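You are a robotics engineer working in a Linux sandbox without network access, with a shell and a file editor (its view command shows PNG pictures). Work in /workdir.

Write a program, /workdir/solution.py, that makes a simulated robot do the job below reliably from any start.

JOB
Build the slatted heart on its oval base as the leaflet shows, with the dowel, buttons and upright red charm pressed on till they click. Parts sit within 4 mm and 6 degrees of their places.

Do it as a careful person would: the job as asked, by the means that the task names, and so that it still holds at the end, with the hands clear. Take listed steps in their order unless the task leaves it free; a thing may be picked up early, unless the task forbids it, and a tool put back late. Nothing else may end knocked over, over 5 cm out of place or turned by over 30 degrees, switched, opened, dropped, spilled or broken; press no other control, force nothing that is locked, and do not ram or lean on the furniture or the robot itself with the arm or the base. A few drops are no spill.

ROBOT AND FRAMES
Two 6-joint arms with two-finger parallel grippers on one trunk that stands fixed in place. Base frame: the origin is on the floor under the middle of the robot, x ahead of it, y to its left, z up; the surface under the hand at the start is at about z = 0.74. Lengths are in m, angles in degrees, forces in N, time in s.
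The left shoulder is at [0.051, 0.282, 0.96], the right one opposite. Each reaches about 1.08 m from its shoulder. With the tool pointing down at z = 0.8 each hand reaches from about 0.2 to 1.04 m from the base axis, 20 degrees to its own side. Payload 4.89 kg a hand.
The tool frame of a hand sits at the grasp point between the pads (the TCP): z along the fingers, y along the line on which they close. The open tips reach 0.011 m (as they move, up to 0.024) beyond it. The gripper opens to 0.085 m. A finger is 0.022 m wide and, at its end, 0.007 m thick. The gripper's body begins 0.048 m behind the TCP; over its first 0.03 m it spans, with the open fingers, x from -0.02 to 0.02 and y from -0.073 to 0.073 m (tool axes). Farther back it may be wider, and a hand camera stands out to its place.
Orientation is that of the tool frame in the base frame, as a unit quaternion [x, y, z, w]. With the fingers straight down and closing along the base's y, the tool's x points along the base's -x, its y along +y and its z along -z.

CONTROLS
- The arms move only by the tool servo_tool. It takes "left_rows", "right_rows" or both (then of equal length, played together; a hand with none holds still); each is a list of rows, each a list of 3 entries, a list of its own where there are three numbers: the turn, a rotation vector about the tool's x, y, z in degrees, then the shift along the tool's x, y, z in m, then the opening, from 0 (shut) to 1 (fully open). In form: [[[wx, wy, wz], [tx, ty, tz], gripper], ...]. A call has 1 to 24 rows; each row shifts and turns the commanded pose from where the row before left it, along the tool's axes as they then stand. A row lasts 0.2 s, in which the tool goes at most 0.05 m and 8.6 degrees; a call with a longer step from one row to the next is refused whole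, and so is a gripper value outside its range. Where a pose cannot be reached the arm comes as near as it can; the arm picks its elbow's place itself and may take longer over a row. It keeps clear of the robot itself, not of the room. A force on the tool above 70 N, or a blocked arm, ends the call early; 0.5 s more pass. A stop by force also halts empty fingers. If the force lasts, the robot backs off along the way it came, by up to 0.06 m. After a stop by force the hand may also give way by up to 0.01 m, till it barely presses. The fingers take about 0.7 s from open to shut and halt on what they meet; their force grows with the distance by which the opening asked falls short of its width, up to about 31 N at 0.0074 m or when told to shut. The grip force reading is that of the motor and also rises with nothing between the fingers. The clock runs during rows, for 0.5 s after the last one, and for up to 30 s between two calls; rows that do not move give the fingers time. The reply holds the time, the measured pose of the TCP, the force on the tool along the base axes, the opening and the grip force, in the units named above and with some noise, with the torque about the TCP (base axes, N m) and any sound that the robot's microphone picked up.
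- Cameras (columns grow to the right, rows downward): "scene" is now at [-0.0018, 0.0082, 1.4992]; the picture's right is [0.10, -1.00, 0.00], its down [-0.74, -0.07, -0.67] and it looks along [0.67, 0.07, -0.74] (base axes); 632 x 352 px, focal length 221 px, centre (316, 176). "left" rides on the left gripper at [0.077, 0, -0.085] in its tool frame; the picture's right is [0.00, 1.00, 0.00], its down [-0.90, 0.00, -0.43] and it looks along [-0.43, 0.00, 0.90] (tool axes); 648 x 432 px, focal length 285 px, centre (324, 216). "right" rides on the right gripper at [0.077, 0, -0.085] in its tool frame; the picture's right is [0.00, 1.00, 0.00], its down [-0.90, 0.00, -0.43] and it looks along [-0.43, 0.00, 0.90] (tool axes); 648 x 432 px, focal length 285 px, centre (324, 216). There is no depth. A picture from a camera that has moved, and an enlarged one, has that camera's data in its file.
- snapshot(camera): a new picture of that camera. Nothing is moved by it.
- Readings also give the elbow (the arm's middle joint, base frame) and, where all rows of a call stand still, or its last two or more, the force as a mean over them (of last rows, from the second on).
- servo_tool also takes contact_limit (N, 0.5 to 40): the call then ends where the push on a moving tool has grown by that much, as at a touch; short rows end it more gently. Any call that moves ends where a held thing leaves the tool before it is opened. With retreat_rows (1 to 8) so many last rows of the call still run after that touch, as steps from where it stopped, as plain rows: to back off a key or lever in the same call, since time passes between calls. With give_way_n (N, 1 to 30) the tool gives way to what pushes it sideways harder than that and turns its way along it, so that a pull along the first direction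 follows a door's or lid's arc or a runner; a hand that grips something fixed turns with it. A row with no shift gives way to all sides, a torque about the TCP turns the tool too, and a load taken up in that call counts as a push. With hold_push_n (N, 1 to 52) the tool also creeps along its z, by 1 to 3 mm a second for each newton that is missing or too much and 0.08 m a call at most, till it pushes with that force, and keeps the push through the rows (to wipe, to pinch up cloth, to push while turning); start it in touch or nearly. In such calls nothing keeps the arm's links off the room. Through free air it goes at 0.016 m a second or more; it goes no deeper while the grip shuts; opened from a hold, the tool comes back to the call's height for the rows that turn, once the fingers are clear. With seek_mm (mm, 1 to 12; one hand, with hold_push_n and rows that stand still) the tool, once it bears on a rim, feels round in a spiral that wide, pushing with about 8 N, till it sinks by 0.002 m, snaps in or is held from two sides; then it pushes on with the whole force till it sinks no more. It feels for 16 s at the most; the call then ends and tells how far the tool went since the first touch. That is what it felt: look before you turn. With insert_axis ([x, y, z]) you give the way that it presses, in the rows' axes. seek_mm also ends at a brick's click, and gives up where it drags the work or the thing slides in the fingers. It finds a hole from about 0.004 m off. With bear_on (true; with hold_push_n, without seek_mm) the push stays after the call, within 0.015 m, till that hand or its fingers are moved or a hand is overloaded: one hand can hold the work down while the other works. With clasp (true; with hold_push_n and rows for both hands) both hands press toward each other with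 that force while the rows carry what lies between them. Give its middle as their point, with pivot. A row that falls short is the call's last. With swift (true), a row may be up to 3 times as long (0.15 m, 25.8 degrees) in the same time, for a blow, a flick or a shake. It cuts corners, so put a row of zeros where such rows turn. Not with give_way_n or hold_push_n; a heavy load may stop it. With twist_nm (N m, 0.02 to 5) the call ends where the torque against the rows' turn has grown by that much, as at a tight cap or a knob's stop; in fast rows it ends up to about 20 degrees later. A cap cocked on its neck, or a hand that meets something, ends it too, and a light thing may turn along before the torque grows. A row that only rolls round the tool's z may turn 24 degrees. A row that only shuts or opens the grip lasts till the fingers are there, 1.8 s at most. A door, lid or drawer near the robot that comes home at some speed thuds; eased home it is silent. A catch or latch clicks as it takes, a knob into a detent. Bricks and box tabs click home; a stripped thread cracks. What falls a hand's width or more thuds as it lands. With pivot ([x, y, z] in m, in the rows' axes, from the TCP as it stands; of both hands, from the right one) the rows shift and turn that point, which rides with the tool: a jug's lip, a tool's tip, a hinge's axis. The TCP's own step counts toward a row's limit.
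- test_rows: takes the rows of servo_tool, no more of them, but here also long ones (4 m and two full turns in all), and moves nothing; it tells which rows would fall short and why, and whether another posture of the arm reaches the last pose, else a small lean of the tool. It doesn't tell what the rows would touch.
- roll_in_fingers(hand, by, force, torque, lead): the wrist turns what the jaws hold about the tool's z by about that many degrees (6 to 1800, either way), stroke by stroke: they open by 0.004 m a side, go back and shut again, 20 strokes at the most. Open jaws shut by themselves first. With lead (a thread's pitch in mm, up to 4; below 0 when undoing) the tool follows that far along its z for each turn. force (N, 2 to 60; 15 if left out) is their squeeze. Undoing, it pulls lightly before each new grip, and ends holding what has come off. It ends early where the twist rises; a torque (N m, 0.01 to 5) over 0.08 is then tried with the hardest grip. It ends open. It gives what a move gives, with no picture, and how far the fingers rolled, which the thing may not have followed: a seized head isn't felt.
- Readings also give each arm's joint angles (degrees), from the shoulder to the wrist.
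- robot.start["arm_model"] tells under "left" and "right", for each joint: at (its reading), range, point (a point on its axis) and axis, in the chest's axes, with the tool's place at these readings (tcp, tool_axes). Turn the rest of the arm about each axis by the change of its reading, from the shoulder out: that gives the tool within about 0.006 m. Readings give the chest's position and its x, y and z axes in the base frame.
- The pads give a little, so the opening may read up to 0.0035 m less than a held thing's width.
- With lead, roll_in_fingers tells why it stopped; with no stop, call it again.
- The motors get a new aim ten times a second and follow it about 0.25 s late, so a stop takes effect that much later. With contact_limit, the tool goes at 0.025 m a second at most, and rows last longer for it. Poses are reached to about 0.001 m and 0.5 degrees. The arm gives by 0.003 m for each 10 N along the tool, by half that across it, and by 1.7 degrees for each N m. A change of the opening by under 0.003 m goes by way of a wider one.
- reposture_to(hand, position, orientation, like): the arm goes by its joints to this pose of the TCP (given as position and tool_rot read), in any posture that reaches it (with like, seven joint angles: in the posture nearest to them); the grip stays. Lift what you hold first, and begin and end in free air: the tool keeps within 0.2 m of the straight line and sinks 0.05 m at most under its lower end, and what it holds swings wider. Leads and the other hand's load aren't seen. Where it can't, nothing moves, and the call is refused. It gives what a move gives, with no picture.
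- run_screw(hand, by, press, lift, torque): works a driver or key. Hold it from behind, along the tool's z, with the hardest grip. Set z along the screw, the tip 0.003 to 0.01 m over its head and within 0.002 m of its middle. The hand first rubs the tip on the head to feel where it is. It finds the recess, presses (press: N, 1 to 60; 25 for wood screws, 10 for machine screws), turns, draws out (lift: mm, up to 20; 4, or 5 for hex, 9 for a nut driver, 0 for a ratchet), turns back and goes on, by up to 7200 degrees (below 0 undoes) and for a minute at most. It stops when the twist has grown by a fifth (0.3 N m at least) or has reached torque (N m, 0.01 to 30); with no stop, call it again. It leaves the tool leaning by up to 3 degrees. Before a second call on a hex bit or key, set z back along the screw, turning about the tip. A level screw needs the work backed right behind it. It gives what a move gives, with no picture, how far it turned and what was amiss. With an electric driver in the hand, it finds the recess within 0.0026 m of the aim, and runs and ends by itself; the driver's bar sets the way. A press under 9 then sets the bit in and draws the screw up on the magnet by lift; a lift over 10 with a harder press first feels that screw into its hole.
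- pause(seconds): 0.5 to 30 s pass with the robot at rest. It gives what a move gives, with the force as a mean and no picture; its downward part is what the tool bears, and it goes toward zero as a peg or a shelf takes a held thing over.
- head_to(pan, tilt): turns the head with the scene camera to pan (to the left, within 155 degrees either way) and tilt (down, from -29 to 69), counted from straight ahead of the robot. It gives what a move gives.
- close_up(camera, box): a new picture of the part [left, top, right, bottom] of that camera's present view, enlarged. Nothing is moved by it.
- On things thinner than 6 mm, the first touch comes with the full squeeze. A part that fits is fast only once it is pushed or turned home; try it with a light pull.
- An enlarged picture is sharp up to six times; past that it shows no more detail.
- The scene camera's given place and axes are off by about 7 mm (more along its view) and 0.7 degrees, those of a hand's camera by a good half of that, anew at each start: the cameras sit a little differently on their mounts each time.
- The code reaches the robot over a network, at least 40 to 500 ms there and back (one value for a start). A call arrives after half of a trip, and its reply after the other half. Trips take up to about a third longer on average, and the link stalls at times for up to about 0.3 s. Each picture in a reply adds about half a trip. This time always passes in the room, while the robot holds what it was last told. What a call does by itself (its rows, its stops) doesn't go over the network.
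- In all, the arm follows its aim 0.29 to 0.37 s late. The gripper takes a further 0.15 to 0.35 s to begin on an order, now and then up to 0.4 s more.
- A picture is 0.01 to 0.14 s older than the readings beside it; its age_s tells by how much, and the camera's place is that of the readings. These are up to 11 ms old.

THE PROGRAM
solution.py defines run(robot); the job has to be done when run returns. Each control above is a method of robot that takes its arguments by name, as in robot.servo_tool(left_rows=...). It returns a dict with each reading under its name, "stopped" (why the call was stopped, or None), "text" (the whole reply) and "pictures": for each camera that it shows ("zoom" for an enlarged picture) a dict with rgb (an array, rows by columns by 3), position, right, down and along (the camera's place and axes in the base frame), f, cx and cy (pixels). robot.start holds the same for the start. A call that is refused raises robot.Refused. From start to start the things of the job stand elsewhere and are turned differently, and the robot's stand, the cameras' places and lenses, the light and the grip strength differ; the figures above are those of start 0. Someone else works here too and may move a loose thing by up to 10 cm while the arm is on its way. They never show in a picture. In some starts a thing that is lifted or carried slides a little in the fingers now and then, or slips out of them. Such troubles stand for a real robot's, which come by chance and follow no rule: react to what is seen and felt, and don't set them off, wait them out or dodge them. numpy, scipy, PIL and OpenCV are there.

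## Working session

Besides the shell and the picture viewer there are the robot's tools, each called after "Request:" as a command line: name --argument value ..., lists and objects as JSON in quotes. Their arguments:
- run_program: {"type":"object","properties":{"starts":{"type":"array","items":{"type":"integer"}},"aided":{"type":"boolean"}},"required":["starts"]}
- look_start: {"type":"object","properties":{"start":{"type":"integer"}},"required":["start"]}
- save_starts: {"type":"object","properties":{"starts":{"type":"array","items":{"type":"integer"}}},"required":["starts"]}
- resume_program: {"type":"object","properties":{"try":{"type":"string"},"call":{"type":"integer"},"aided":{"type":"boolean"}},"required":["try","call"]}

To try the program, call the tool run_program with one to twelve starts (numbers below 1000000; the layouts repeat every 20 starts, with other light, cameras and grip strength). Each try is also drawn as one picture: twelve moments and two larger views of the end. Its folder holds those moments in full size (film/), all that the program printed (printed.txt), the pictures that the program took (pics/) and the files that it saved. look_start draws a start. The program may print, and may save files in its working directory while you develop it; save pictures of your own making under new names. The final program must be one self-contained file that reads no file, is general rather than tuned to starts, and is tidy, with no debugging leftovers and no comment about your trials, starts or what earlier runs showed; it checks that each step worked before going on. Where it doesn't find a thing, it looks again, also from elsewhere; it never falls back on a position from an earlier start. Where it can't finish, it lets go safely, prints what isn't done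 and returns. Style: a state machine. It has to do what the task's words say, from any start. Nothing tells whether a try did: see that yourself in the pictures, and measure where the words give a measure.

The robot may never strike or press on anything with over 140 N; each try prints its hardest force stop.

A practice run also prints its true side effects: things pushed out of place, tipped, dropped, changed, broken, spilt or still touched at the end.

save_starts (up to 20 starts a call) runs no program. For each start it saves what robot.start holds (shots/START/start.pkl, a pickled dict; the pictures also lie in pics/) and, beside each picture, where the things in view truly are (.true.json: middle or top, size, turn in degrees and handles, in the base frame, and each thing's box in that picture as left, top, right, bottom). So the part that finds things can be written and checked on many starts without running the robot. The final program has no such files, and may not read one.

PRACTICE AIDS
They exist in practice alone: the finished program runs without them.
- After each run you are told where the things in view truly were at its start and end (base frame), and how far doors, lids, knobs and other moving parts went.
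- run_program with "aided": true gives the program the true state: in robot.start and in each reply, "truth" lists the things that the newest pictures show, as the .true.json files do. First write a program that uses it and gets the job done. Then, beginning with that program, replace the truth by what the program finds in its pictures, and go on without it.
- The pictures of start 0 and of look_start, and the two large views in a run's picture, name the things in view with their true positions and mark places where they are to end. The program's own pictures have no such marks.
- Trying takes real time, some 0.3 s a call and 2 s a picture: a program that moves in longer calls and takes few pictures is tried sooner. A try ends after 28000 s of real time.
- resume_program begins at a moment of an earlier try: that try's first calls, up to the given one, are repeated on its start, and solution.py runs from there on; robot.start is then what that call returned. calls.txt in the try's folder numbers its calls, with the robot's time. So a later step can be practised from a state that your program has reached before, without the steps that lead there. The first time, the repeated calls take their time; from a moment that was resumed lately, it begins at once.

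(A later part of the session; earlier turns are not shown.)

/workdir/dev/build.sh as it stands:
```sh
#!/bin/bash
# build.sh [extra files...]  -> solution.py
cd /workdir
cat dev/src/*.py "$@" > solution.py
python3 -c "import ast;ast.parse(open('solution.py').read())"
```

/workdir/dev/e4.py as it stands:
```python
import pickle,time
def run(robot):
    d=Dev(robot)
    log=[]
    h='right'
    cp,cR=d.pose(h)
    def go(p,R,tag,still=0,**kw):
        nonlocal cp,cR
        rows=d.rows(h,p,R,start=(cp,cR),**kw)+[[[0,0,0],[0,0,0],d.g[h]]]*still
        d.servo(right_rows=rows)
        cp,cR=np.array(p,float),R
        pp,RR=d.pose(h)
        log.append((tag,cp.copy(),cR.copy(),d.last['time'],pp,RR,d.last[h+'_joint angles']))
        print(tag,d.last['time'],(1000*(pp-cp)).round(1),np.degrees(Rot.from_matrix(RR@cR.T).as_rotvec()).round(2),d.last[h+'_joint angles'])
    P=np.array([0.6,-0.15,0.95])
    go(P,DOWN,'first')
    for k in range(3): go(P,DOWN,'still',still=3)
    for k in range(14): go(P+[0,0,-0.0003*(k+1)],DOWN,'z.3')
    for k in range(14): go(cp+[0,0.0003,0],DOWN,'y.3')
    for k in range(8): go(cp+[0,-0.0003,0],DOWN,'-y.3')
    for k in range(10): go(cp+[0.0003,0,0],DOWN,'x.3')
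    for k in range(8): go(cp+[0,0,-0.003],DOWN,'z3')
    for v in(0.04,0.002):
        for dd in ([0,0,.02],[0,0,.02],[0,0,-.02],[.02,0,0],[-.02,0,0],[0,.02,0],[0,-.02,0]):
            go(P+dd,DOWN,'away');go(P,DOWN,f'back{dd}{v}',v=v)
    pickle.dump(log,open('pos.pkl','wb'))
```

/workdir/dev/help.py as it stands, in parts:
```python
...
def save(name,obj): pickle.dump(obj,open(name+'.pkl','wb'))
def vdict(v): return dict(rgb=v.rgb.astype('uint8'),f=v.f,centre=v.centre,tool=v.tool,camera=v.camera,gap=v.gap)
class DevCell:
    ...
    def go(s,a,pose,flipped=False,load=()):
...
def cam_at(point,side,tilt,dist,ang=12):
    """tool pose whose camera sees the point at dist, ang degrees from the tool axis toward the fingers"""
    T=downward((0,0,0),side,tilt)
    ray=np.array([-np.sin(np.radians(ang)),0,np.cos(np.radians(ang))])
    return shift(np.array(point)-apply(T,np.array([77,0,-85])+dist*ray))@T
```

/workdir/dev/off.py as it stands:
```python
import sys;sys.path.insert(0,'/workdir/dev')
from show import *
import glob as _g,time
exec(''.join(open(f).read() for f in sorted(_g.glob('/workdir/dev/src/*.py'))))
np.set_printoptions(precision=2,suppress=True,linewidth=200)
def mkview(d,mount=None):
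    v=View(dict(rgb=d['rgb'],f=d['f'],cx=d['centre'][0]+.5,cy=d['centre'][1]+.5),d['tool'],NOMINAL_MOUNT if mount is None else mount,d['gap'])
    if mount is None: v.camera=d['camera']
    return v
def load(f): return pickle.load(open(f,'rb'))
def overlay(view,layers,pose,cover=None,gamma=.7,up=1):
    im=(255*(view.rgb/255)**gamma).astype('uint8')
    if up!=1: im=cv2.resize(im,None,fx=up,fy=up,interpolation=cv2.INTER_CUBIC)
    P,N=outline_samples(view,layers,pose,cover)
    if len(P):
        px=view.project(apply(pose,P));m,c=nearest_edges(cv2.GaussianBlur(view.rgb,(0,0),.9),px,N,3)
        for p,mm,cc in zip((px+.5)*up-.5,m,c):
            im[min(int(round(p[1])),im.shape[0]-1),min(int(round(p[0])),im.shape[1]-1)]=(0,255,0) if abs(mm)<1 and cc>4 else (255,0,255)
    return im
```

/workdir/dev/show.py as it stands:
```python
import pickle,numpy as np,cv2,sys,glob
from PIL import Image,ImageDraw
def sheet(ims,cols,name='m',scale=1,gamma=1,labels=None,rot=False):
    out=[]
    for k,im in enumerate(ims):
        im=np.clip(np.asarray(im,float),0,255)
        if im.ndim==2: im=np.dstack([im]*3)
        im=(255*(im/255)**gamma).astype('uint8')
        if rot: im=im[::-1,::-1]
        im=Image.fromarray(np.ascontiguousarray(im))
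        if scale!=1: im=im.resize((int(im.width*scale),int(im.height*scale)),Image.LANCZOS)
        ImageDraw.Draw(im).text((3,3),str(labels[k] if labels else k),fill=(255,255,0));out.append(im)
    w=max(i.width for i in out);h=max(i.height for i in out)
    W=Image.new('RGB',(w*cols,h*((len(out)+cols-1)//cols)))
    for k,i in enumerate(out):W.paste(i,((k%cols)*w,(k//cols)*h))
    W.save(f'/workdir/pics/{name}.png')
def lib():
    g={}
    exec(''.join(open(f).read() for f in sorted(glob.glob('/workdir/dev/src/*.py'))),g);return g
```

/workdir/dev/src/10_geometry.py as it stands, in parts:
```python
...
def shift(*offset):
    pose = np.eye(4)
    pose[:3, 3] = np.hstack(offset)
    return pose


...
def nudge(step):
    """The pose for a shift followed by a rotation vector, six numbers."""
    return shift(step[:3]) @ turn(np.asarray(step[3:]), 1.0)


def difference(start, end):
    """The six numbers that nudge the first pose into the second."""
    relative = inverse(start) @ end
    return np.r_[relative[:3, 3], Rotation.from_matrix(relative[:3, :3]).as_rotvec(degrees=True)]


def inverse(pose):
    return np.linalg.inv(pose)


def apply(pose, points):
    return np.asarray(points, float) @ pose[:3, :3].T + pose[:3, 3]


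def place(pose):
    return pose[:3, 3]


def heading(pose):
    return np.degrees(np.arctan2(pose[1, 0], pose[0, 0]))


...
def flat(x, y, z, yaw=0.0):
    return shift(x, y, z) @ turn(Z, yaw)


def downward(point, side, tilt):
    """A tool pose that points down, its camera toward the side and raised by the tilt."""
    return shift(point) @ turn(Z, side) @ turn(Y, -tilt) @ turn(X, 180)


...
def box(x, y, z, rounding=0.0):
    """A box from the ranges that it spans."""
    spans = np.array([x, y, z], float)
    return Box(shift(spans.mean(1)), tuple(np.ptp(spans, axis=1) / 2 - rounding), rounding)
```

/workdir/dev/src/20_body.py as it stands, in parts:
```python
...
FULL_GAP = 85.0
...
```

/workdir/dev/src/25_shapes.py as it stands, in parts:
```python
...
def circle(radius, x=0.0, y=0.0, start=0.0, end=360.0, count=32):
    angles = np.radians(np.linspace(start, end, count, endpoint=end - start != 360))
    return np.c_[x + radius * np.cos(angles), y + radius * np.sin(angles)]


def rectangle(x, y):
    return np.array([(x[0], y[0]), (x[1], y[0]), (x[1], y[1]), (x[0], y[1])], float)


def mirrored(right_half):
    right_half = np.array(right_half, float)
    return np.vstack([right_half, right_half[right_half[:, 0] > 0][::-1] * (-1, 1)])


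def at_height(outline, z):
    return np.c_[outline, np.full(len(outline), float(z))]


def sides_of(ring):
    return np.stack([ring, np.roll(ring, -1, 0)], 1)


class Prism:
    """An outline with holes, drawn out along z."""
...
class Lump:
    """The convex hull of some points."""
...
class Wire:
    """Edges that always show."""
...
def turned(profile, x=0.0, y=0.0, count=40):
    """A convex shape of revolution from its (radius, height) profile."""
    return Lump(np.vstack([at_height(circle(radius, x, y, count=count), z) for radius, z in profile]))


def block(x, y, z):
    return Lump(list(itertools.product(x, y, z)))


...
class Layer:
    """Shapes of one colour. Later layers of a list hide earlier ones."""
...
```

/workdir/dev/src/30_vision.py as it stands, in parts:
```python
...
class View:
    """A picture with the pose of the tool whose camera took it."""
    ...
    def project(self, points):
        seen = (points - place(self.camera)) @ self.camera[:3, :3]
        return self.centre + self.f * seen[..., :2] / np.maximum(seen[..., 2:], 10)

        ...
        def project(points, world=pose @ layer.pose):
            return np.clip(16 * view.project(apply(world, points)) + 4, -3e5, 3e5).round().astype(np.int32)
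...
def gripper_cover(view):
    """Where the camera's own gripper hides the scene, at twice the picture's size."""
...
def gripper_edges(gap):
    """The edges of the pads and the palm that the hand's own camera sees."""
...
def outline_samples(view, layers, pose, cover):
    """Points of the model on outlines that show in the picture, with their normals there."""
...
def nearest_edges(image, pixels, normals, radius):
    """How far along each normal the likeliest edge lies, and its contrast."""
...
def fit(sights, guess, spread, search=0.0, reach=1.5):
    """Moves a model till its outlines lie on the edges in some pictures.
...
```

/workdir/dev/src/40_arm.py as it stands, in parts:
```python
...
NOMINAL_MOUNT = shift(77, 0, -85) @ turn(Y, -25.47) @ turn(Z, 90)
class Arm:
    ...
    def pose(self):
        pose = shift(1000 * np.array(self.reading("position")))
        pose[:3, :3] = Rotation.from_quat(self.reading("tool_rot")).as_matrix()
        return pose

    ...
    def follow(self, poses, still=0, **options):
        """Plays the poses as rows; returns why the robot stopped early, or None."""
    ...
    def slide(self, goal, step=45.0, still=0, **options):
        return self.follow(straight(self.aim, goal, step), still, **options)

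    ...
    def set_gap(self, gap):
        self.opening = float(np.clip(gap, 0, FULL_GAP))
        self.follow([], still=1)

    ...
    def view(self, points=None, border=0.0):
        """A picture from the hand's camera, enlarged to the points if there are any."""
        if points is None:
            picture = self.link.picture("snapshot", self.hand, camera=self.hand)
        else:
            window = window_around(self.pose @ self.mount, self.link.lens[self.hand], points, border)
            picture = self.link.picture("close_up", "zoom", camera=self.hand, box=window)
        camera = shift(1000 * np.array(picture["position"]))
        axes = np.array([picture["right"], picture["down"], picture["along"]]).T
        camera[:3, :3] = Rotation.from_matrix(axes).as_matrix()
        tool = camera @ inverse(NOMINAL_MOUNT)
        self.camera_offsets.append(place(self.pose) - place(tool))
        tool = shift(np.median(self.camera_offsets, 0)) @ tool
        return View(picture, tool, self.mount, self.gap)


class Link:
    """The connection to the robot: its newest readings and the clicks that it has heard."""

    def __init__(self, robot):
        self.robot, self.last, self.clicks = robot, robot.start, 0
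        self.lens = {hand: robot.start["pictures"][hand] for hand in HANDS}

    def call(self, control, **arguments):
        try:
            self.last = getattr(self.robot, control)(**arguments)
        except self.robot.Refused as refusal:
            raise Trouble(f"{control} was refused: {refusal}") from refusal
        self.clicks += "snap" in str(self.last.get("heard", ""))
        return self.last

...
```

View /workdir/pics/m.png

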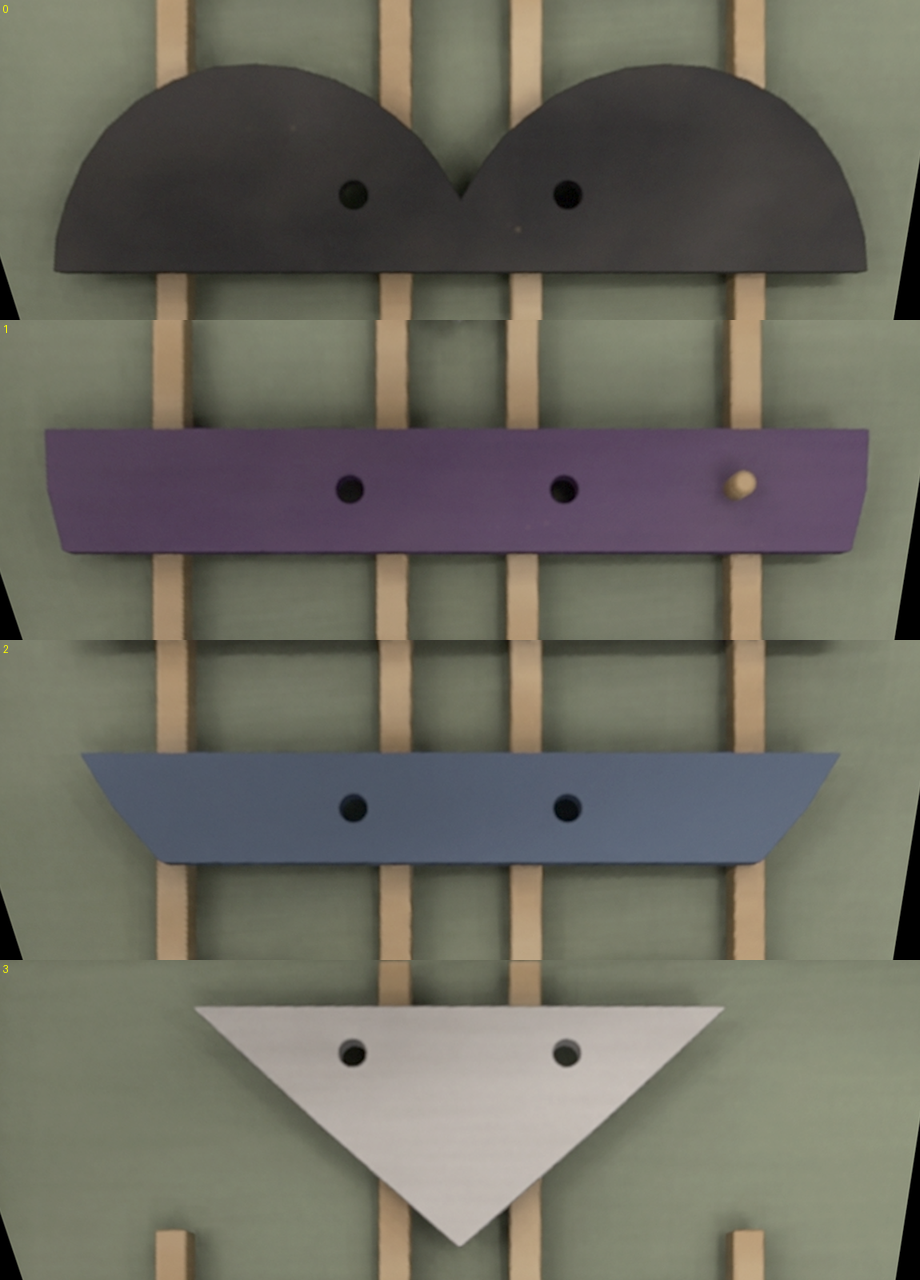

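```bash
cd /workdir && python3 - <<'EOF'
s=open('dev/src/40_arm.py').read()
s=s.replace('''        return View(picture, tool, self.mount, self.gap)
''','''        return View(picture, tool, self.mount, self.gap)

    def calibrate(self):
        """Finds how the camera sits on the hand from the look of its own fingers."""
        sights = []
        for gap in (17, 50, FULL_GAP):
            self.set_gap(gap)
            self.follow([], still=1)
            view = self.view(apply(self.pose, [(11, -50, -25), (11, 50, -25), (11, 0, 26), (10, 0, -54)]), 9)
            view.camera = NOMINAL_MOUNT
            sights.append((view, gripper_edges(view.gap), None))
        best = max((fit(sights, shift(depth * NOMINAL_MOUNT[:3, 2]), (5, 5, 5, 0.4, 0.4, 0.4), search=8)
                    for depth in (-7, -2, 2, 7)), key=lambda found: found.support)
        if best.support > 0.75:
            self.mount = inverse(best.pose) @ NOMINAL_MOUNT
        return best.support > 0.75
''')
open('dev/src/40_arm.py','w').write(s)
EOF
cat > dev/d2.py <<'EOF'
def run(robot):
    c=DevCell(robot);out={}
    tr=robot.start['truth']
    for a in c.arms.values():
        p=place(a.pose);a.slide(downward((min(p[0],600),p[1],1180),180,0))
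    c.boxes=[box((900,1150),(-400,400),(740,1010)),box((780,820),(-360,-320),(740,950)),box((400,1000),(-600,600),(740,780))]
    for h,y in(('right',-260),('left',260)):
        a=c.arms[h];c.go(a,downward((720,y,1150),180,-22));print(a.calibrate(),difference(NOMINAL_MOUNT,a.mount))
    R=c.arms['right'];L=c.arms['left']
    def shoot(a,name,P,size,dist,dirs):
        for side,tilt in dirs:
            try: c.go(a,cam_at(P,side,tilt,dist,2))
            except Trouble as e: print(name,side,tilt,e);continue
            a.follow([],still=2);out.setdefault(name,[]).append(vdict(a.view([P],size)))
    D=[(180,0),(180,-40),(180,35),(110,-35),(250,-35),(95,30),(265,30)]
    for n,P in(('black',(561,351,759)),('blue',(631,345,759)),('purple',(692,339,759)),('white',(766,333,759))):
        shoot(L,n,P,85,210,D[:5])
    c.go(L,downward((400,560,1150),180,0))
    shoot(R,'base',(709,45,755),100,220,D+[(180,-62)])
    shoot(R,'basehole',(709,45,759),15,160,D[:5])
    shoot(R,'frame',(715,-169,763),85,200,D+[(180,-60)])
    shoot(R,'bead',(517,-50,752),20,160,D[:5]+[(180,-60)])
    shoot(R,'charm',(726,-313,752),22,170,D+[(180,-60)])
    shoot(R,'button',BUT,14,160,D[:5]+[(180,-60)])
    shoot(R,'dowel',(800,-340,850),115,260,[(180,-60),(140,-60),(220,-60)])
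    shoot(R,'doweltop',(800,-340,935),18,160,[(180,-60),(140,-60),(220,-60),(180,-20)])
    shoot(R,'dowelfoot',(800,-340,765),35,200,[(180,-60),(140,-60),(220,-60)])
    save('data',out)
EOF
python3 - <<'EOF'
import json,glob
for o in json.load(open(glob.glob('/workdir/shots/0/**/*right*.true.json',recursive=True)[0])): print(o)
EOF
grep -h -A25 "truly" /workdir/runs/013_start0/printed.txt | head -30; cat /workdir/dev/e3.py | head -30
```

```text
time_s
things
import pickle,time
def run(robot):
    d=Dev(robot)
    log=[]
    def snap(h):
        r=robot.snapshot(camera=h)
        log.append((h,r['pictures'][h],{k:v for k,v in d.last.items() if k!='pictures'},{k:v for k,v in r.items() if k!='pictures'}))
    for h,sg in(('left',1),('right',-1)):
        P=np.array([0.86,0.05,0.80])
        for yaw,pit,roll,dist in [(0,-20,0,.33),(40,-20,0,.33),(-40,-20,0,.33),(0,-50,0,.36),(0,0,0,.3),(0,-20,25,.33),(0,-20,-25,.33),(80*sg,-5,0,.33),(-80*sg,-5,0,.33),(0,-20,0,.42),(0,-20,0,.26)]:
            R=Ry(pit)@Rx(roll)@Rz(yaw)@DOWN
            al=R@np.array([-0.43,0,0.9])
            p=tcp_for_cam(P-al*dist,R)
            d.move(h,p,R); snap(h)
        d.move(h,[0.55,0.35*sg,1.05],DOWN)
    pickle.dump(log,open('calib.pkl','wb'))
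    h='right'
    print('small steps')
    for dz in [0,0,0.0005,0.0005,0.0005,-0.0005,-0.0005,-0.0005,0,0]:
        r=d.servo(right_rows=[[[0,0,0],[dz,0,0],1]]);print(dz,r['time'],r['right_position'],r['right_tool_rot'],r['right_wrist_force'])
    for k in range(4): d.move(h,[0.6,-0.3,1.0],DOWN)
    print(robot.test_rows(right_rows=[[[0,90,0],[0,0,0],1]]))
    print({k:v for k,v in robot.pause(seconds=1).items() if k!='text'})
    print(log[-1][3])
```

```bash
cd /workdir && python3 - <<'EOF'
import json,glob
seen={}
for f in glob.glob('/workdir/shots/0/**/*.true.json',recursive=True):
    for o in json.load(open(f))['things']: print(f[-18:],{k:v for k,v in o.items() if k!='box'})
EOF
grep -n "button" dev/e4.py | head
```

```text
00_scene.true.json {'name': 'oval base', 'centre': [0.709, 0.045, 0.749], 'size': [0.176, 0.128, 0.019], 'yaw': 173.0, 'tilt': 0, 'foot_top_z': [0.74, 0.759]}
00_scene.true.json {'name': 'large bead', 'centre': [0.658, -0.363, 0.757], 'size': [0.03, 0.028, 0.023], 'yaw': -70.0, 'tilt': 0, 'foot_top_z': [0.745, 0.768]}
00_scene.true.json {'name': 'large bead', 'centre': [0.863, -0.278, 0.752], 'size': [0.03, 0.028, 0.023], 'yaw': 15.0, 'tilt': 0, 'foot_top_z': [0.74, 0.763]}
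00_scene.true.json {'name': 'large bead', 'centre': [0.517, -0.05, 0.752], 'size': [0.03, 0.028, 0.023], 'yaw': 122.0, 'tilt': 0, 'foot_top_z': [0.74, 0.763]}
00_scene.true.json {'name': 'batten frame', 'centre': [0.715, -0.169, 0.761], 'size': [0.068, 0.141, 0.032], 'yaw': 73.0, 'tilt': 0, 'foot_top_z': [0.745, 0.777]}
00_scene.true.json {'name': 'white slat', 'centre': [0.766, 0.333, 0.756], 'size': [0.135, 0.061, 0.006], 'yaw': -95.0, 'tilt': 0, 'foot_top_z': [0.753, 0.759]}
00_scene.true.json {'name': 'blue slat', 'centre': [0.631, 0.345, 0.756], 'size': [0.193, 0.028, 0.006], 'yaw': -95.0, 'tilt': 0, 'foot_top_z': [0.753, 0.759]}
00_scene.true.json {'name': 'purple slat', 'centre': [0.692, 0.339, 0.76], 'size': [0.209, 0.031, 0.014], 'yaw': -95.0, 'tilt': 0, 'foot_top_z': [0.753, 0.767]}
00_scene.true.json {'name': 'black slat', 'centre': [0.561, 0.351, 0.756], 'size': [0.206, 0.053, 0.006], 'yaw': -95.0, 'tilt': 0, 'foot_top_z': [0.753, 0.759]}
00_scene.true.json {'name': 'square dowel', 'centre': [0.8, -0.34, 0.844], 'size': [0.022, 0.022, 0.199], 'yaw': -90.0, 'tilt': 0, 'foot_top_z': [0.745, 0.944]}
00_scene.true.json {'name': 'wooden button', 'centre': [0.864, -0.043, 0.747], 'size': [0.016, 0.015, 0.013], 'yaw': 93.0, 'tilt': 0, 'foot_top_z': [0.74, 0.753]}
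00_scene.true.json {'name': 'wooden button', 'centre': [0.56, -0.322, 0.752], 'size': [0.016, 0.015, 0.013], 'yaw': -54.0, 'tilt': 0, 'foot_top_z': [0.745, 0.758]}
00_scene.true.json {'name': 'wooden button', 'centre': [0.733, -0.398, 0.747], 'size': [0.016, 0.015, 0.013], 'yaw': -170.0, 'tilt': 0, 'foot_top_z': [0.74, 0.753]}
00_scene.true.json {'name': 'wooden button', 'centre': [0.948, -0.344, 0.747], 'size': [0.016, 0.015, 0.013], 'yaw': -29.0, 'tilt': 0, 'foot_top_z': [0.74, 0.753]}
00_scene.true.json {'name': 'wooden button', 'centre': [0.826, -0.219, 0.752], 'size': [0.016, 0.015, 0.013], 'yaw': -159.0, 'tilt': 0, 'foot_top_z': [0.745, 0.758]}
00_scene.true.json {'name': 'wooden button', 'centre': [0.589, -0.014, 0.747], 'size': [0.016, 0.015, 0.013], 'yaw': -173.0, 'tilt': 0, 'foot_top_z': [0.74, 0.753]}
00_right.true.json {'name': 'oval base', 'centre': [0.709, 0.045, 0.749], 'size': [0.176, 0.128, 0.019], 'yaw': 173.0, 'tilt': 0, 'foot_top_z': [0.74, 0.759]}
00_right.true.json {'name': 'large bead', 'centre': [0.658, -0.363, 0.757], 'size': [0.03, 0.028, 0.023], 'yaw': -70.0, 'tilt': 0, 'foot_top_z': [0.745, 0.768]}
00_right.true.json {'name': 'large bead', 'centre': [0.863, -0.278, 0.752], 'size': [0.03, 0.028, 0.023], 'yaw': 15.0, 'tilt': 0, 'foot_top_z': [0.74, 0.763]}
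00_right.true.json {'name': 'large bead', 'centre': [0.517, -0.05, 0.752], 'size': [0.03, 0.028, 0.023], 'yaw': 122.0, 'tilt': 0, 'foot_top_z': [0.74, 0.763]}
00_right.true.json {'name': 'batten frame', 'centre': [0.715, -0.169, 0.761], 'size': [0.068, 0.141, 0.032], 'yaw': 73.0, 'tilt': 0, 'foot_top_z': [0.745, 0.777]}
00_right.true.json {'name': 'white slat', 'centre': [0.766, 0.333, 0.756], 'size': [0.135, 0.061, 0.006], 'yaw': -95.0, 'tilt': 0, 'foot_top_z': [0.753, 0.759]}
00_right.true.json {'name': 'blue slat', 'centre': [0.631, 0.345, 0.756], 'size': [0.193, 0.028, 0.006], 'yaw': -95.0, 'tilt': 0, 'foot_top_z': [0.753, 0.759]}
00_right.true.json {'name': 'purple slat', 'centre': [0.692, 0.339, 0.76], 'size': [0.209, 0.031, 0.014], 'yaw': -95.0, 'tilt': 0, 'foot_top_z': [0.753, 0.767]}
00_right.true.json {'name': 'black slat', 'centre': [0.561, 0.351, 0.756], 'size': [0.206, 0.053, 0.006], 'yaw': -95.0, 'tilt': 0, 'foot_top_z': [0.753, 0.759]}
00_right.true.json {'name': 'square dowel', 'centre': [0.8, -0.34, 0.844], 'size': [0.022, 0.022, 0.199], 'yaw': -90.0, 'tilt': 0, 'foot_top_z': [0.745, 0.944]}
00_right.true.json {'name': 'wooden button', 'centre': [0.864, -0.043, 0.747], 'size': [0.016, 0.015, 0.013], 'yaw': 93.0, 'tilt': 0, 'foot_top_z': [0.74, 0.753]}
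00_right.true.json {'name': 'wooden button', 'centre': [0.56, -0.322, 0.752], 'size': [0.016, 0.015, 0.013], 'yaw': -54.0, 'tilt': 0, 'foot_top_z': [0.745, 0.758]}
00_right.true.json {'name': 'wooden button', 'centre': [0.733, -0.398, 0.747], 'size': [0.016, 0.015, 0.013], 'yaw': -170.0, 'tilt': 0, 'foot_top_z': [0.74, 0.753]}
00_right.true.json {'name': 'wooden button', 'centre': [0.948, -0.344, 0.747], 'size': [0.016, 0.015, 0.013], 'yaw': -29.0, 'tilt': 0, 'foot_top_z': [0.74, 0.753]}
00_right.true.json {'name': 'wooden button', 'centre': [0.826, -0.219, 0.752], 'size': [0.016, 0.015, 0.013], 'yaw': -159.0, 'tilt': 0, 'foot_top_z': [0.745, 0.758]}
00_right.true.json {'name': 'wooden button', 'centre': [0.589, -0.014, 0.747], 'size': [0.016, 0.015, 0.013], 'yaw': -173.0, 'tilt': 0, 'foot_top_z': [0.74, 0.753]}
000_left.true.json {'name': 'oval base', 'centre': [0.709, 0.045, 0.749], 'size': [0.176, 0.128, 0.019], 'yaw': 173.0, 'tilt': 0, 'foot_top_z': [0.74, 0.759]}
000_left.true.json {'name': 'large bead', 'centre': [0.658, -0.363, 0.757], 'size': [0.03, 0.028, 0.023], 'yaw': -70.0, 'tilt': 0, 'foot_top_z': [0.745, 0.768]}
000_left.true.json {'name': 'large bead', 'centre': [0.863, -0.278, 0.752], 'size': [0.03, 0.028, 0.023], 'yaw': 15.0, 'tilt': 0, 'foot_top_z': [0.74, 0.763]}
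000_left.true.json {'name': 'large bead', 'centre': [0.517, -0.05, 0.752], 'size': [0.03, 0.028, 0.023], 'yaw': 122.0, 'tilt': 0, 'foot_top_z': [0.74, 0.763]}
000_left.true.json {'name': 'batten frame', 'centre': [0.715, -0.169, 0.761], 'size': [0.068, 0.141, 0.032], 'yaw': 73.0, 'tilt': 0, 'foot_top_z': [0.745, 0.777]}
000_left.true.json {'name': 'white slat', 'centre': [0.766, 0.333, 0.756], 'size': [0.135, 0.061, 0.006], 'yaw': -95.0, 'tilt': 0, 'foot_top_z': [0.753, 0.759]}
000_left.true.json {'name': 'blue slat', 'centre': [0.631, 0.345, 0.756], 'size': [0.193, 0.028, 0.006], 'yaw': -95.0, 'tilt': 0, 'foot_top_z': [0.753, 0.759]}
000_left.true.json {'name': 'purple slat', 'centre': [0.692, 0.339, 0.76], 'size': [0.209, 0.031, 0.014], 'yaw': -95.0, 'tilt': 0, 'foot_top_z': [0.753, 0.767]}
000_left.true.json {'name': 'black slat', 'centre': [0.561, 0.351, 0.756], 'size': [0.206, 0.053, 0.006], 'yaw': -95.0, 'tilt': 0, 'foot_top_z': [0.753, 0.759]}
000_left.true.json {'name': 'square dowel', 'centre': [0.8, -0.34, 0.844], 'size': [0.022, 0.022, 0.199], 'yaw': -90.0, 'tilt': 0, 'foot_top_z': [0.745, 0.944]}
000_left.true.json {'name': 'wooden button', 'centre': [0.864, -0.043, 0.747], 'size': [0.016, 0.015, 0.013], 'yaw': 93.0, 'tilt': 0, 'foot_top_z': [0.74, 0.753]}
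000_left.true.json {'name': 'wooden button', 'centre': [0.56, -0.322, 0.752], 'size': [0.016, 0.015, 0.013], 'yaw': -54.0, 'tilt': 0, 'foot_top_z': [0.745, 0.758]}
000_left.true.json {'name': 'wooden button', 'centre': [0.733, -0.398, 0.747], 'size': [0.016, 0.015, 0.013], 'yaw': -170.0, 'tilt': 0, 'foot_top_z': [0.74, 0.753]}
000_left.true.json {'name': 'wooden button', 'centre': [0.948, -0.344, 0.747], 'size': [0.016, 0.015, 0.013], 'yaw': -29.0, 'tilt': 0, 'foot_top_z': [0.74, 0.753]}
000_left.true.json {'name': 'wooden button', 'centre': [0.826, -0.219, 0.752], 'size': [0.016, 0.015, 0.013], 'yaw': -159.0, 'tilt': 0, 'foot_top_z': [0.745, 0.758]}
000_left.true.json {'name': 'wooden button', 'centre': [0.589, -0.014, 0.747], 'size': [0.016, 0.015, 0.013], 'yaw': -173.0, 'tilt': 0, 'foot_top_z': [0.74, 0.753]}
```

```bash
cd /workdir && echo "BUT=(589,-14,747)" >> dev/d2.py && dev/build.sh dev/help.py dev/d2.py
```

```text
(no output)
```

Request:
run_program --starts '[0]' --aided true

```text
start 0: the program ran to its end; ended at 336 s after 196 calls; force stops 0; side effects: none; picture: runs/016_start0/film.png
truly, at the start (base frame, m): oval base middle [0.709, 0.045, 0.749], turned 173.0 degrees; large bead middle [0.658, -0.363, 0.757], turned -70.0 degrees; large bead middle [0.863, -0.278, 0.752], turned 15.0 degrees; large bead middle [0.517, -0.05, 0.752], turned 122.0 degrees; batten frame middle [0.715, -0.169, 0.761], turned 73.0 degrees; white slat middle [0.766, 0.333, 0.756], turned -95.0 degrees; blue slat middle [0.631, 0.345, 0.756], turned -95.0 degrees; purple slat middle [0.692, 0.339, 0.76], turned -95.0 degrees; black slat middle [0.561, 0.351, 0.756], turned -95.0 degrees; square dowel middle [0.8, -0.34, 0.844], turned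 -90.0 degrees; wooden button middle [0.864, -0.043, 0.747], turned 93.0 degrees; wooden button middle [0.56, -0.322, 0.752], turned -54.0 degrees; wooden button middle [0.733, -0.398, 0.747], turned -170.0 degrees; wooden button middle [0.948, -0.344, 0.747], turned -29.0 degrees; wooden button middle [0.826, -0.219, 0.752], turned -159.0 degrees; wooden button middle [0.589, -0.014, 0.747], turned -173.0 degrees
truly, at the end (base frame, m): oval base middle [0.709, 0.045, 0.749], turned 173.0 degrees; large bead middle [0.658, -0.363, 0.757], turned -70.0 degrees; large bead middle [0.863, -0.278, 0.752], turned 15.0 degrees; large bead middle [0.517, -0.05, 0.752], turned 122.0 degrees; batten frame middle [0.715, -0.169, 0.761], turned 73.0 degrees; white slat middle [0.766, 0.333, 0.756], turned -95.0 degrees; blue slat middle [0.631, 0.345, 0.756], turned -95.0 degrees; purple slat middle [0.692, 0.339, 0.76], turned -95.0 degrees; black slat middle [0.561, 0.351, 0.756], turned -95.0 degrees; square dowel middle [0.8, -0.34, 0.844], turned -90.0 degrees; wooden button middle [0.864, -0.043, 0.747], turned 93.0 degrees; wooden button middle [0.948, -0.344, 0.747], turned -29.0 degrees; wooden button middle [0.826, -0.219, 0.752], turned -159.0 degrees; wooden button middle [0.589, -0.014, 0.747], turned -173.0 degrees; wooden button middle [0.605, -0.143, 0.752], turned 151.0 degrees; red heart charm middle [0.726, -0.313, 0.751], turned -41.0 degrees
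True [ 2.46 -0.45 -6.8  -0.13 -0.08 -0.07]
True [ 1.13 -3.79  3.21  0.18 -0.06  0.35]
blue 180 35 goal collides -41.63593383567206
purple 180 35 no ik
white 180 35 no ik
base 180 35 no ik
base 265 30 no ik
basehole 180 35 no ik
frame 180 35 no ik
frame 95 30 goal collides -21.618670641788412
bead 180 35 goal collides -21.551482097127177
charm 180 0 goal collides -40.00000000000006
charm 180 35 no ik
charm 250 -35 goal collides -20.843485182060476
charm 95 30 goal collides -5.037347977288505
charm 265 30 goal collides -5.037347977288505
button 180 35 goal collides -23.316400084627958
```

```bash
cd /workdir && python3 - <<'EOF'
exec(open('/workdir/dev/off.py').read())
D=load('runs/016_start0/data.pkl')
print({k:len(v) for k,v in D.items()})
sel=[('base',-1),('basehole',1),('frame',-1),('frame',0),('bead',-1),('button',-1),('charm',0),('charm',-1),('doweltop',0),('doweltop',1),('dowelfoot',0),('dowelfoot',1)]
sheet([D[n][k]['rgb'] for n,k in sel],3,rot=True,gamma=.7,scale=.8)
EOF
```

```text
{'black': 5, 'blue': 4, 'purple': 4, 'white': 4, 'base': 6, 'basehole': 4, 'frame': 6, 'bead': 5, 'charm': 3, 'button': 5, 'dowel': 3, 'doweltop': 4, 'dowelfoot': 3}
```

View /workdir/pics/m.png

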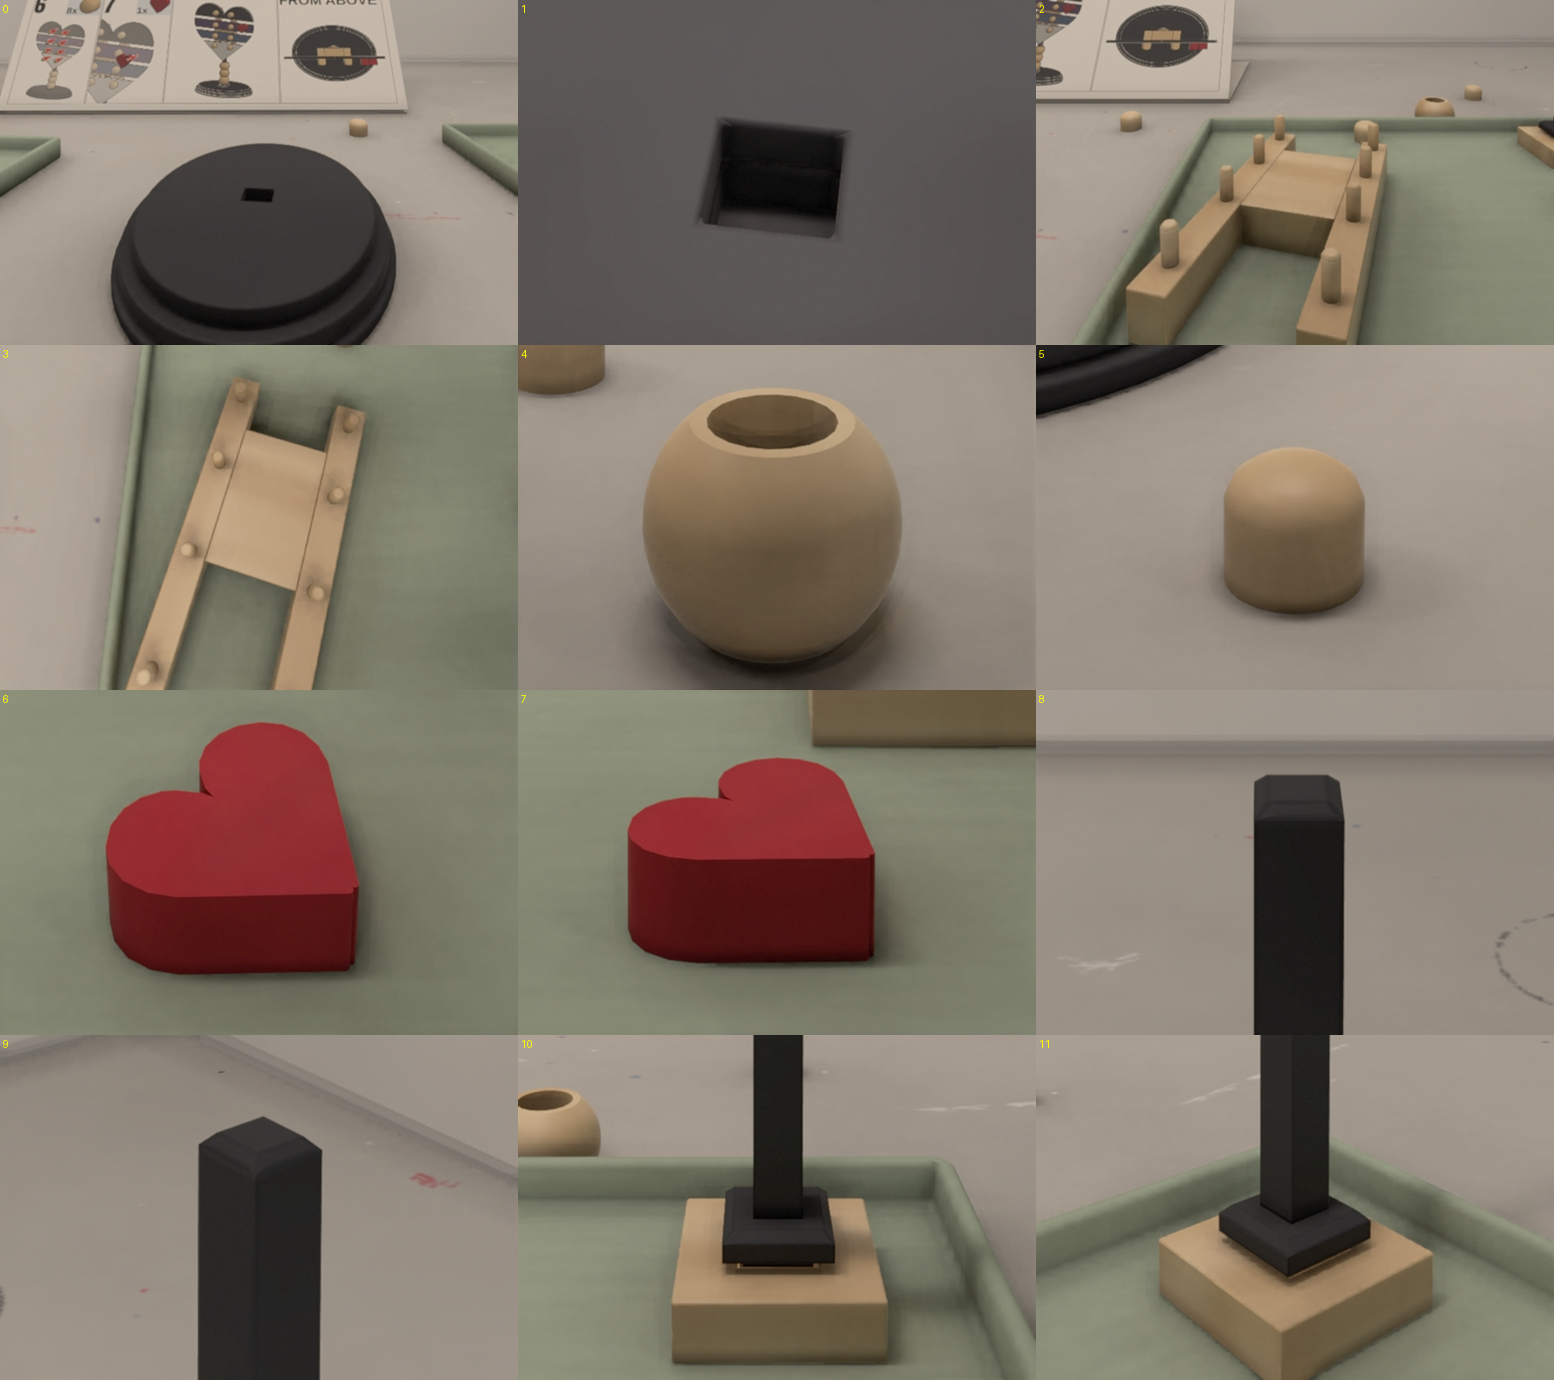

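```bash
cd /workdir && cat > dev/pfit.py <<'EOF'
exec(open('/workdir/dev/off.py').read())
from scipy.spatial import cKDTree
def pfit(views,make,P0,sd,pose,spread=(3,3,.4,.05,.05,3),rads=(8,6,4,3,2,2),covers=True):
    """fit params P (array) and pose; each view gets its own small offset"""
    P0=np.array(P0,float);P=P0.copy();sd=np.broadcast_to(sd,P.shape);n=len(P);V=len(views)
    cov=[gripper_cover(v) if covers else None for v in views]
    ims=[cv2.GaussianBlur(v.rgb,(0,0),.9) for v in views]
    F=fit([(v,make(P),c) for v,c in zip(views,cov)],pose,spread,search=4,reach=2);g=pose;pose=F.pose
    off=np.zeros((V,3))
    def samp(v,c,L,T):
        S,N=outline_samples(v,L,T,c);return v.project(apply(T,S)),N
    for rad in rads:
        N=n+6+3*V;A=np.zeros((N,N));B=np.zeros(N)
        pri=1/np.r_[sd,spread,[.2]*(3*V)]**2;A+=np.diag(pri);B+=pri*np.r_[P0-P,-difference(g,pose),-off.ravel()]
        Ls=[make(P+.1*np.eye(n)[j]) for j in range(n)];L=make(P);res=[]
        for i,(v,c,im) in enumerate(zip(views,cov,ims)):
            T=shift(off[i])@pose;p,nr=samp(v,c,L,T)
            if len(p)<10: continue
            m,ct=nearest_edges(im,p,nr,rad);J=np.zeros((len(p),N))
            def dd(L2,T2):
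                q,nq=samp(v,c,L2,T2);d,k=cKDTree(q).query(p);x=((q[k]-p)*nq[k]).sum(1)*np.sign((nq[k]*nr).sum(1))
                return np.where((d<2.2)&(abs((nq[k]*nr).sum(1))>.95),x,0)/.1
            for j in range(n): J[:,j]=dd(Ls[j],T)
            S,_=outline_samples(v,L,T,c)
            for j in range(6): J[:,n+j]=((v.project(apply(T@nudge(.01*np.eye(6)[j]),S))-p)*nr).sum(1)/.01
            for j in range(3): J[:,n+6+3*i+j]=((v.project(apply(shift(.01*np.eye(3)[j])@T,S))-p)*nr).sum(1)/.01
            w=np.clip((ct-2)/12,0,1)/(1+(m/(rad*.5))**2)**2*.3
            A+=J.T@(J*w[:,None]);B+=J.T@(w*m);res.append(round(float(np.median(abs(m))),2))
        s=np.linalg.solve(A,B);P+=s[:n];pose=pose@nudge(s[n:n+6]);off+=s[n+6:].reshape(V,3)
    print(' P',P.round(2).tolist(),'\n pose',place(pose),round(heading(pose),2),'res',res,'off',abs(off).max(0))
    return P,pose,[overlay(v,make(P),shift(o)@pose,c) for v,c,o in zip(views,cov,off)]
D={k:[mkview(d) for d in v] for k,v in load('runs/016_start0/data.pkl').items()}
EOF
cat > dev/pf1.py <<'EOF'
exec(open('/workdir/dev/pfit.py').read())
out=[]
def slat(half,h,r,t=6): return [Layer([Prism(mirrored(half),0,t,[circle(r,s*h,count=20) for s in(-1,1)])])]
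def go(name,make,P0,sd,pose,views=None,show=1,**k):
    print(name);P,T,ims=pfit(views or D[name],make,P0,sd,pose,**k);out.append(ims[show]);return P,T
def at(c,yaw,dy,z): return flat(*c,z,yaw)@shift(0,dy,0)
go('white',lambda p:slat([(0,p[0]),(p[1],p[2])],p[3],p[4]),[-49,67,11.5,27,3.6],1,at((766,333),-95,16.7,753))
go('blue',lambda p:slat([(p[0],p[1]),(p[2],0),(p[3],p[4])],p[5],p[6]),[75.5,-13.8,88,96,14,27,3.6],1,at((631,345),-95,-2,753))
go('purple',lambda p:slat([(p[0],p[1]),(p[2],0),(p[3],p[4])],p[5],p[6])+[Layer([turned([(p[7],6),(p[7],p[8]),(p[9],p[10])],p[11],p[12],24)])],[99,-15.4,103,104,15.4,27,3.6,2.8,12.5,1.5,14,69,0],1,at((692,339),-95,-2,753))
ang=np.radians(np.linspace(0,148,16))
def blk(p):
    return slat([(p[0],p[1])]+[(52+r*np.cos(a),-17+r*np.sin(a)) for a,r in zip(ang[1:-1],p[5:])]+[(0,p[2])],p[3],p[4])
P,T=go('black',blk,[102.5,-19.5,-1,27,3.6]+[50,50,50,50,50,50,50,50,50,50,50,51,52,53],2,at((561,351),-95,-8.8,753),rads=(12,10,8,6,4,3,2,2))
print(blk(P)[0].shapes[0].lower[0][:17,:2].round(1).tolist())
go('bead',lambda p:[Layer([turned([(np.sqrt(p[0]**2-z*z)*p[4],p[1]+z) for z in np.linspace(-p[1],p[1],9)])]),Layer([Wire(sides_of(at_height(circle(p[2]),2*p[1])))])],[14.8,11.4,7.7,9.5,1],[1,1,1,1,.03],flat(517,-50,740),show=-1,rads=(14,10,8,6,4,3,2))
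go('button',lambda p:[Layer([turned([(p[0],0),(p[0],p[1])]+[(p[0]*np.cos(a),p[1]+(p[2]-p[1])*np.sin(a)) for a in np.radians([20,40,60,80])])])],[7.7,8,13],1.5,flat(589,-14,740),show=-1)
def charm(p):
    return [Layer([Prism(mirrored(np.vstack([[(0,p[0]),(p[6],p[0]+.4)],circle(p[1],p[2],p[3],-42,150,14),[(0,p[4])]])),0,p[5])])]
go('charm',charm,[-15.5,8.7,8.3,6.8,9,13,.5],1,flat(726,-313,745,-41),show=0,rads=(14,10,8,6,4,3,2))
def frame(p):
    o=mirrored([(0,p[0]),(p[1],p[0]),(p[1],-p[2]),(p[3],-p[2]),(p[3],p[2]),(p[1],p[2]),(p[1],p[4]),(0,p[4])])
    return [Layer([Prism(o,0,p[5])]),Layer([turned([(p[6],p[5]),(p[6],p[7]),(p[8],p[9])],s*p[10],y,16) for s in(-1,1) for y in p[11:]])]
go('frame',frame,[-45.5,20,70.5,34,14.5,18,2.8,30.5,1.6,32,27,-60.3,-26.2,12.8,56.7],1,flat(715,-169,745,73),show=-1)
def ell(a,b): return circle(1,count=64)*(a,b)
def base(p):
    return [Layer([Lump(np.vstack([at_height(ell(p[0],p[1]),0),at_height(ell(p[0],p[1]),p[2]),at_height(ell(p[0]-p[3],p[1]-p[3]),p[2]+p[3])])),
      Lump(np.vstack([at_height(ell(p[4],p[5]),8),at_height(ell(p[4],p[5]),p[6]),at_height(ell(p[4]-p[7],p[5]-p[7]),19)]))]),Layer([Wire(sides_of(at_height(rectangle((-p[8],p[8]),(-p[8],p[8])),19)))])]
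go('base',base,[88,64,8,2,80,56,17,2,7.3],1.5,flat(709,45,740,173),views=D['base']+D['basehole'],show=5)
def dowel(p):
    def sq(h,z): return at_height(rectangle((-h,h),(-h,h)),z)
    return [Layer([block((-p[7],p[7]),(-p[7],p[7]),(0,p[8]))]),Layer([Lump(np.vstack([sq(p[0],20),sq(p[0],p[1]),sq(p[2],p[3])])),Lump(np.vstack([sq(p[4],p[5]),sq(p[4],p[6]),sq(p[9],p[10])]))])]
go('dowel',dowel,[5,197,4,199,11,14,19,20,13,9.5,20],1,flat(800,-340,745,-90),views=D['dowel']+D['doweltop']+D['dowelfoot'],show=8)
sheet(out,3,rot=True)
EOF
time python3 dev/pf1.py
```

```text
white
 P [-49.08, 67.26, 11.47, 27.01, 3.73] 
 pose [784.18 331.69 753.69] -94.85 res [0.26, 0.2, 0.21, 0.16] off [0.1  0.23 0.16]
blue
 P [75.66, -13.27, 87.13, 96.06, 13.99, 26.9, 3.58] 
 pose [630.67 344.76 753.35] -94.83 res [0.58, 0.18, 0.24, 0.35] off [0.09 0.16 0.15]
purple
 P [99.25, -15.27, 103.04, 103.79, 15.38, 26.88, 3.55, 2.87, 12.71, 1.94, 14.25, 69.83, 0.13] 
 pose [691.44 339.43 753.54] -94.81 res [0.37, 0.24, 0.23, 0.51] off [0.14 0.1  0.18]
black
 P [102.48, -19.21, -0.96, 26.85, 3.68, 50.17, 49.79, 49.99, 50.29, 50.39, 50.3, 50.3, 50.35, 50.09, 50.15, 50.31, 50.66, 50.72, 52.53] 
 pose [554.07 351.25 753.34] -94.83 res [0.43, 0.35, 0.19, 0.22, 0.68] off [0.22 0.12 0.29]
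[[102.5, -19.2], [101.4, -8.4], [98.9, -0.2], [95.5, 7.7], [90.8, 15.0], [84.8, 21.2], [77.8, 26.2], [70.0, 30.0], [61.7, 32.4], [53.0, 33.1], [44.4, 32.6], [36.0, 30.7], [27.9, 27.6], [20.6, 22.8], [12.9, 18.1], [0.0, -1.0], [-12.9, 18.1]]
bead
 P [14.97, 11.57, 7.5, 9.5, 1.0] 
 pose [516.87 -49.42 740.48] -0.91 res [0.2, 0.27, 0.32, 0.29, 0.34] off [0.19 0.11 0.38]
button
 P [7.96, 8.79, 13.37] 
 pose [588.36 -13.75 740.66] 0.04 res [0.18, 1.07, 0.26, 0.39, 0.5] off [0.12 0.13 0.13]
charm
 P [-14.67, 8.52, 8.4, 6.52, 8.97, 12.86, 1.23] 
 pose [ 725.53 -313.21  745.33] -40.8 res [0.38, 0.38, 0.19] off [0.16 0.14 0.1 ]
frame
 P [-45.16, 20.17, 70.21, 33.71, 14.59, 17.72, 2.96, 30.61, 1.72, 32.01, 26.96, -60.41, -26.49, 12.48, 56.43] 
 pose [ 715.27 -168.98  745.54] 73.33 res [0.3, 0.2, 0.22, 0.26, 0.24, 0.24] off [0.24 0.27 0.21]
base
 P [87.66, 63.32, 6.89, 2.59, 81.23, 57.25, 16.29, 2.78, 7.42] 
 pose [708.33  45.16 739.92] 172.58 res [0.48, 0.48, 0.3, 0.29, 0.32, 0.39, 0.32, 0.27, 0.99, 0.44] off [0.24 0.31 0.54]
dowel
 P [4.94, 197.67, 3.53, 199.11, 10.91, 14.58, 18.32, 19.78, 12.29, 9.06, 20.23] 
 pose [ 799.59 -339.84  744.93] -90.01 res [0.45, 0.35, 0.35, 0.06, 0.1, 0.14, 0.09, 0.23, 0.12, 0.17] off [0.23 0.22 0.09]
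real	0m25.647s
user	0m22.811s
sys	0m0.870s
```

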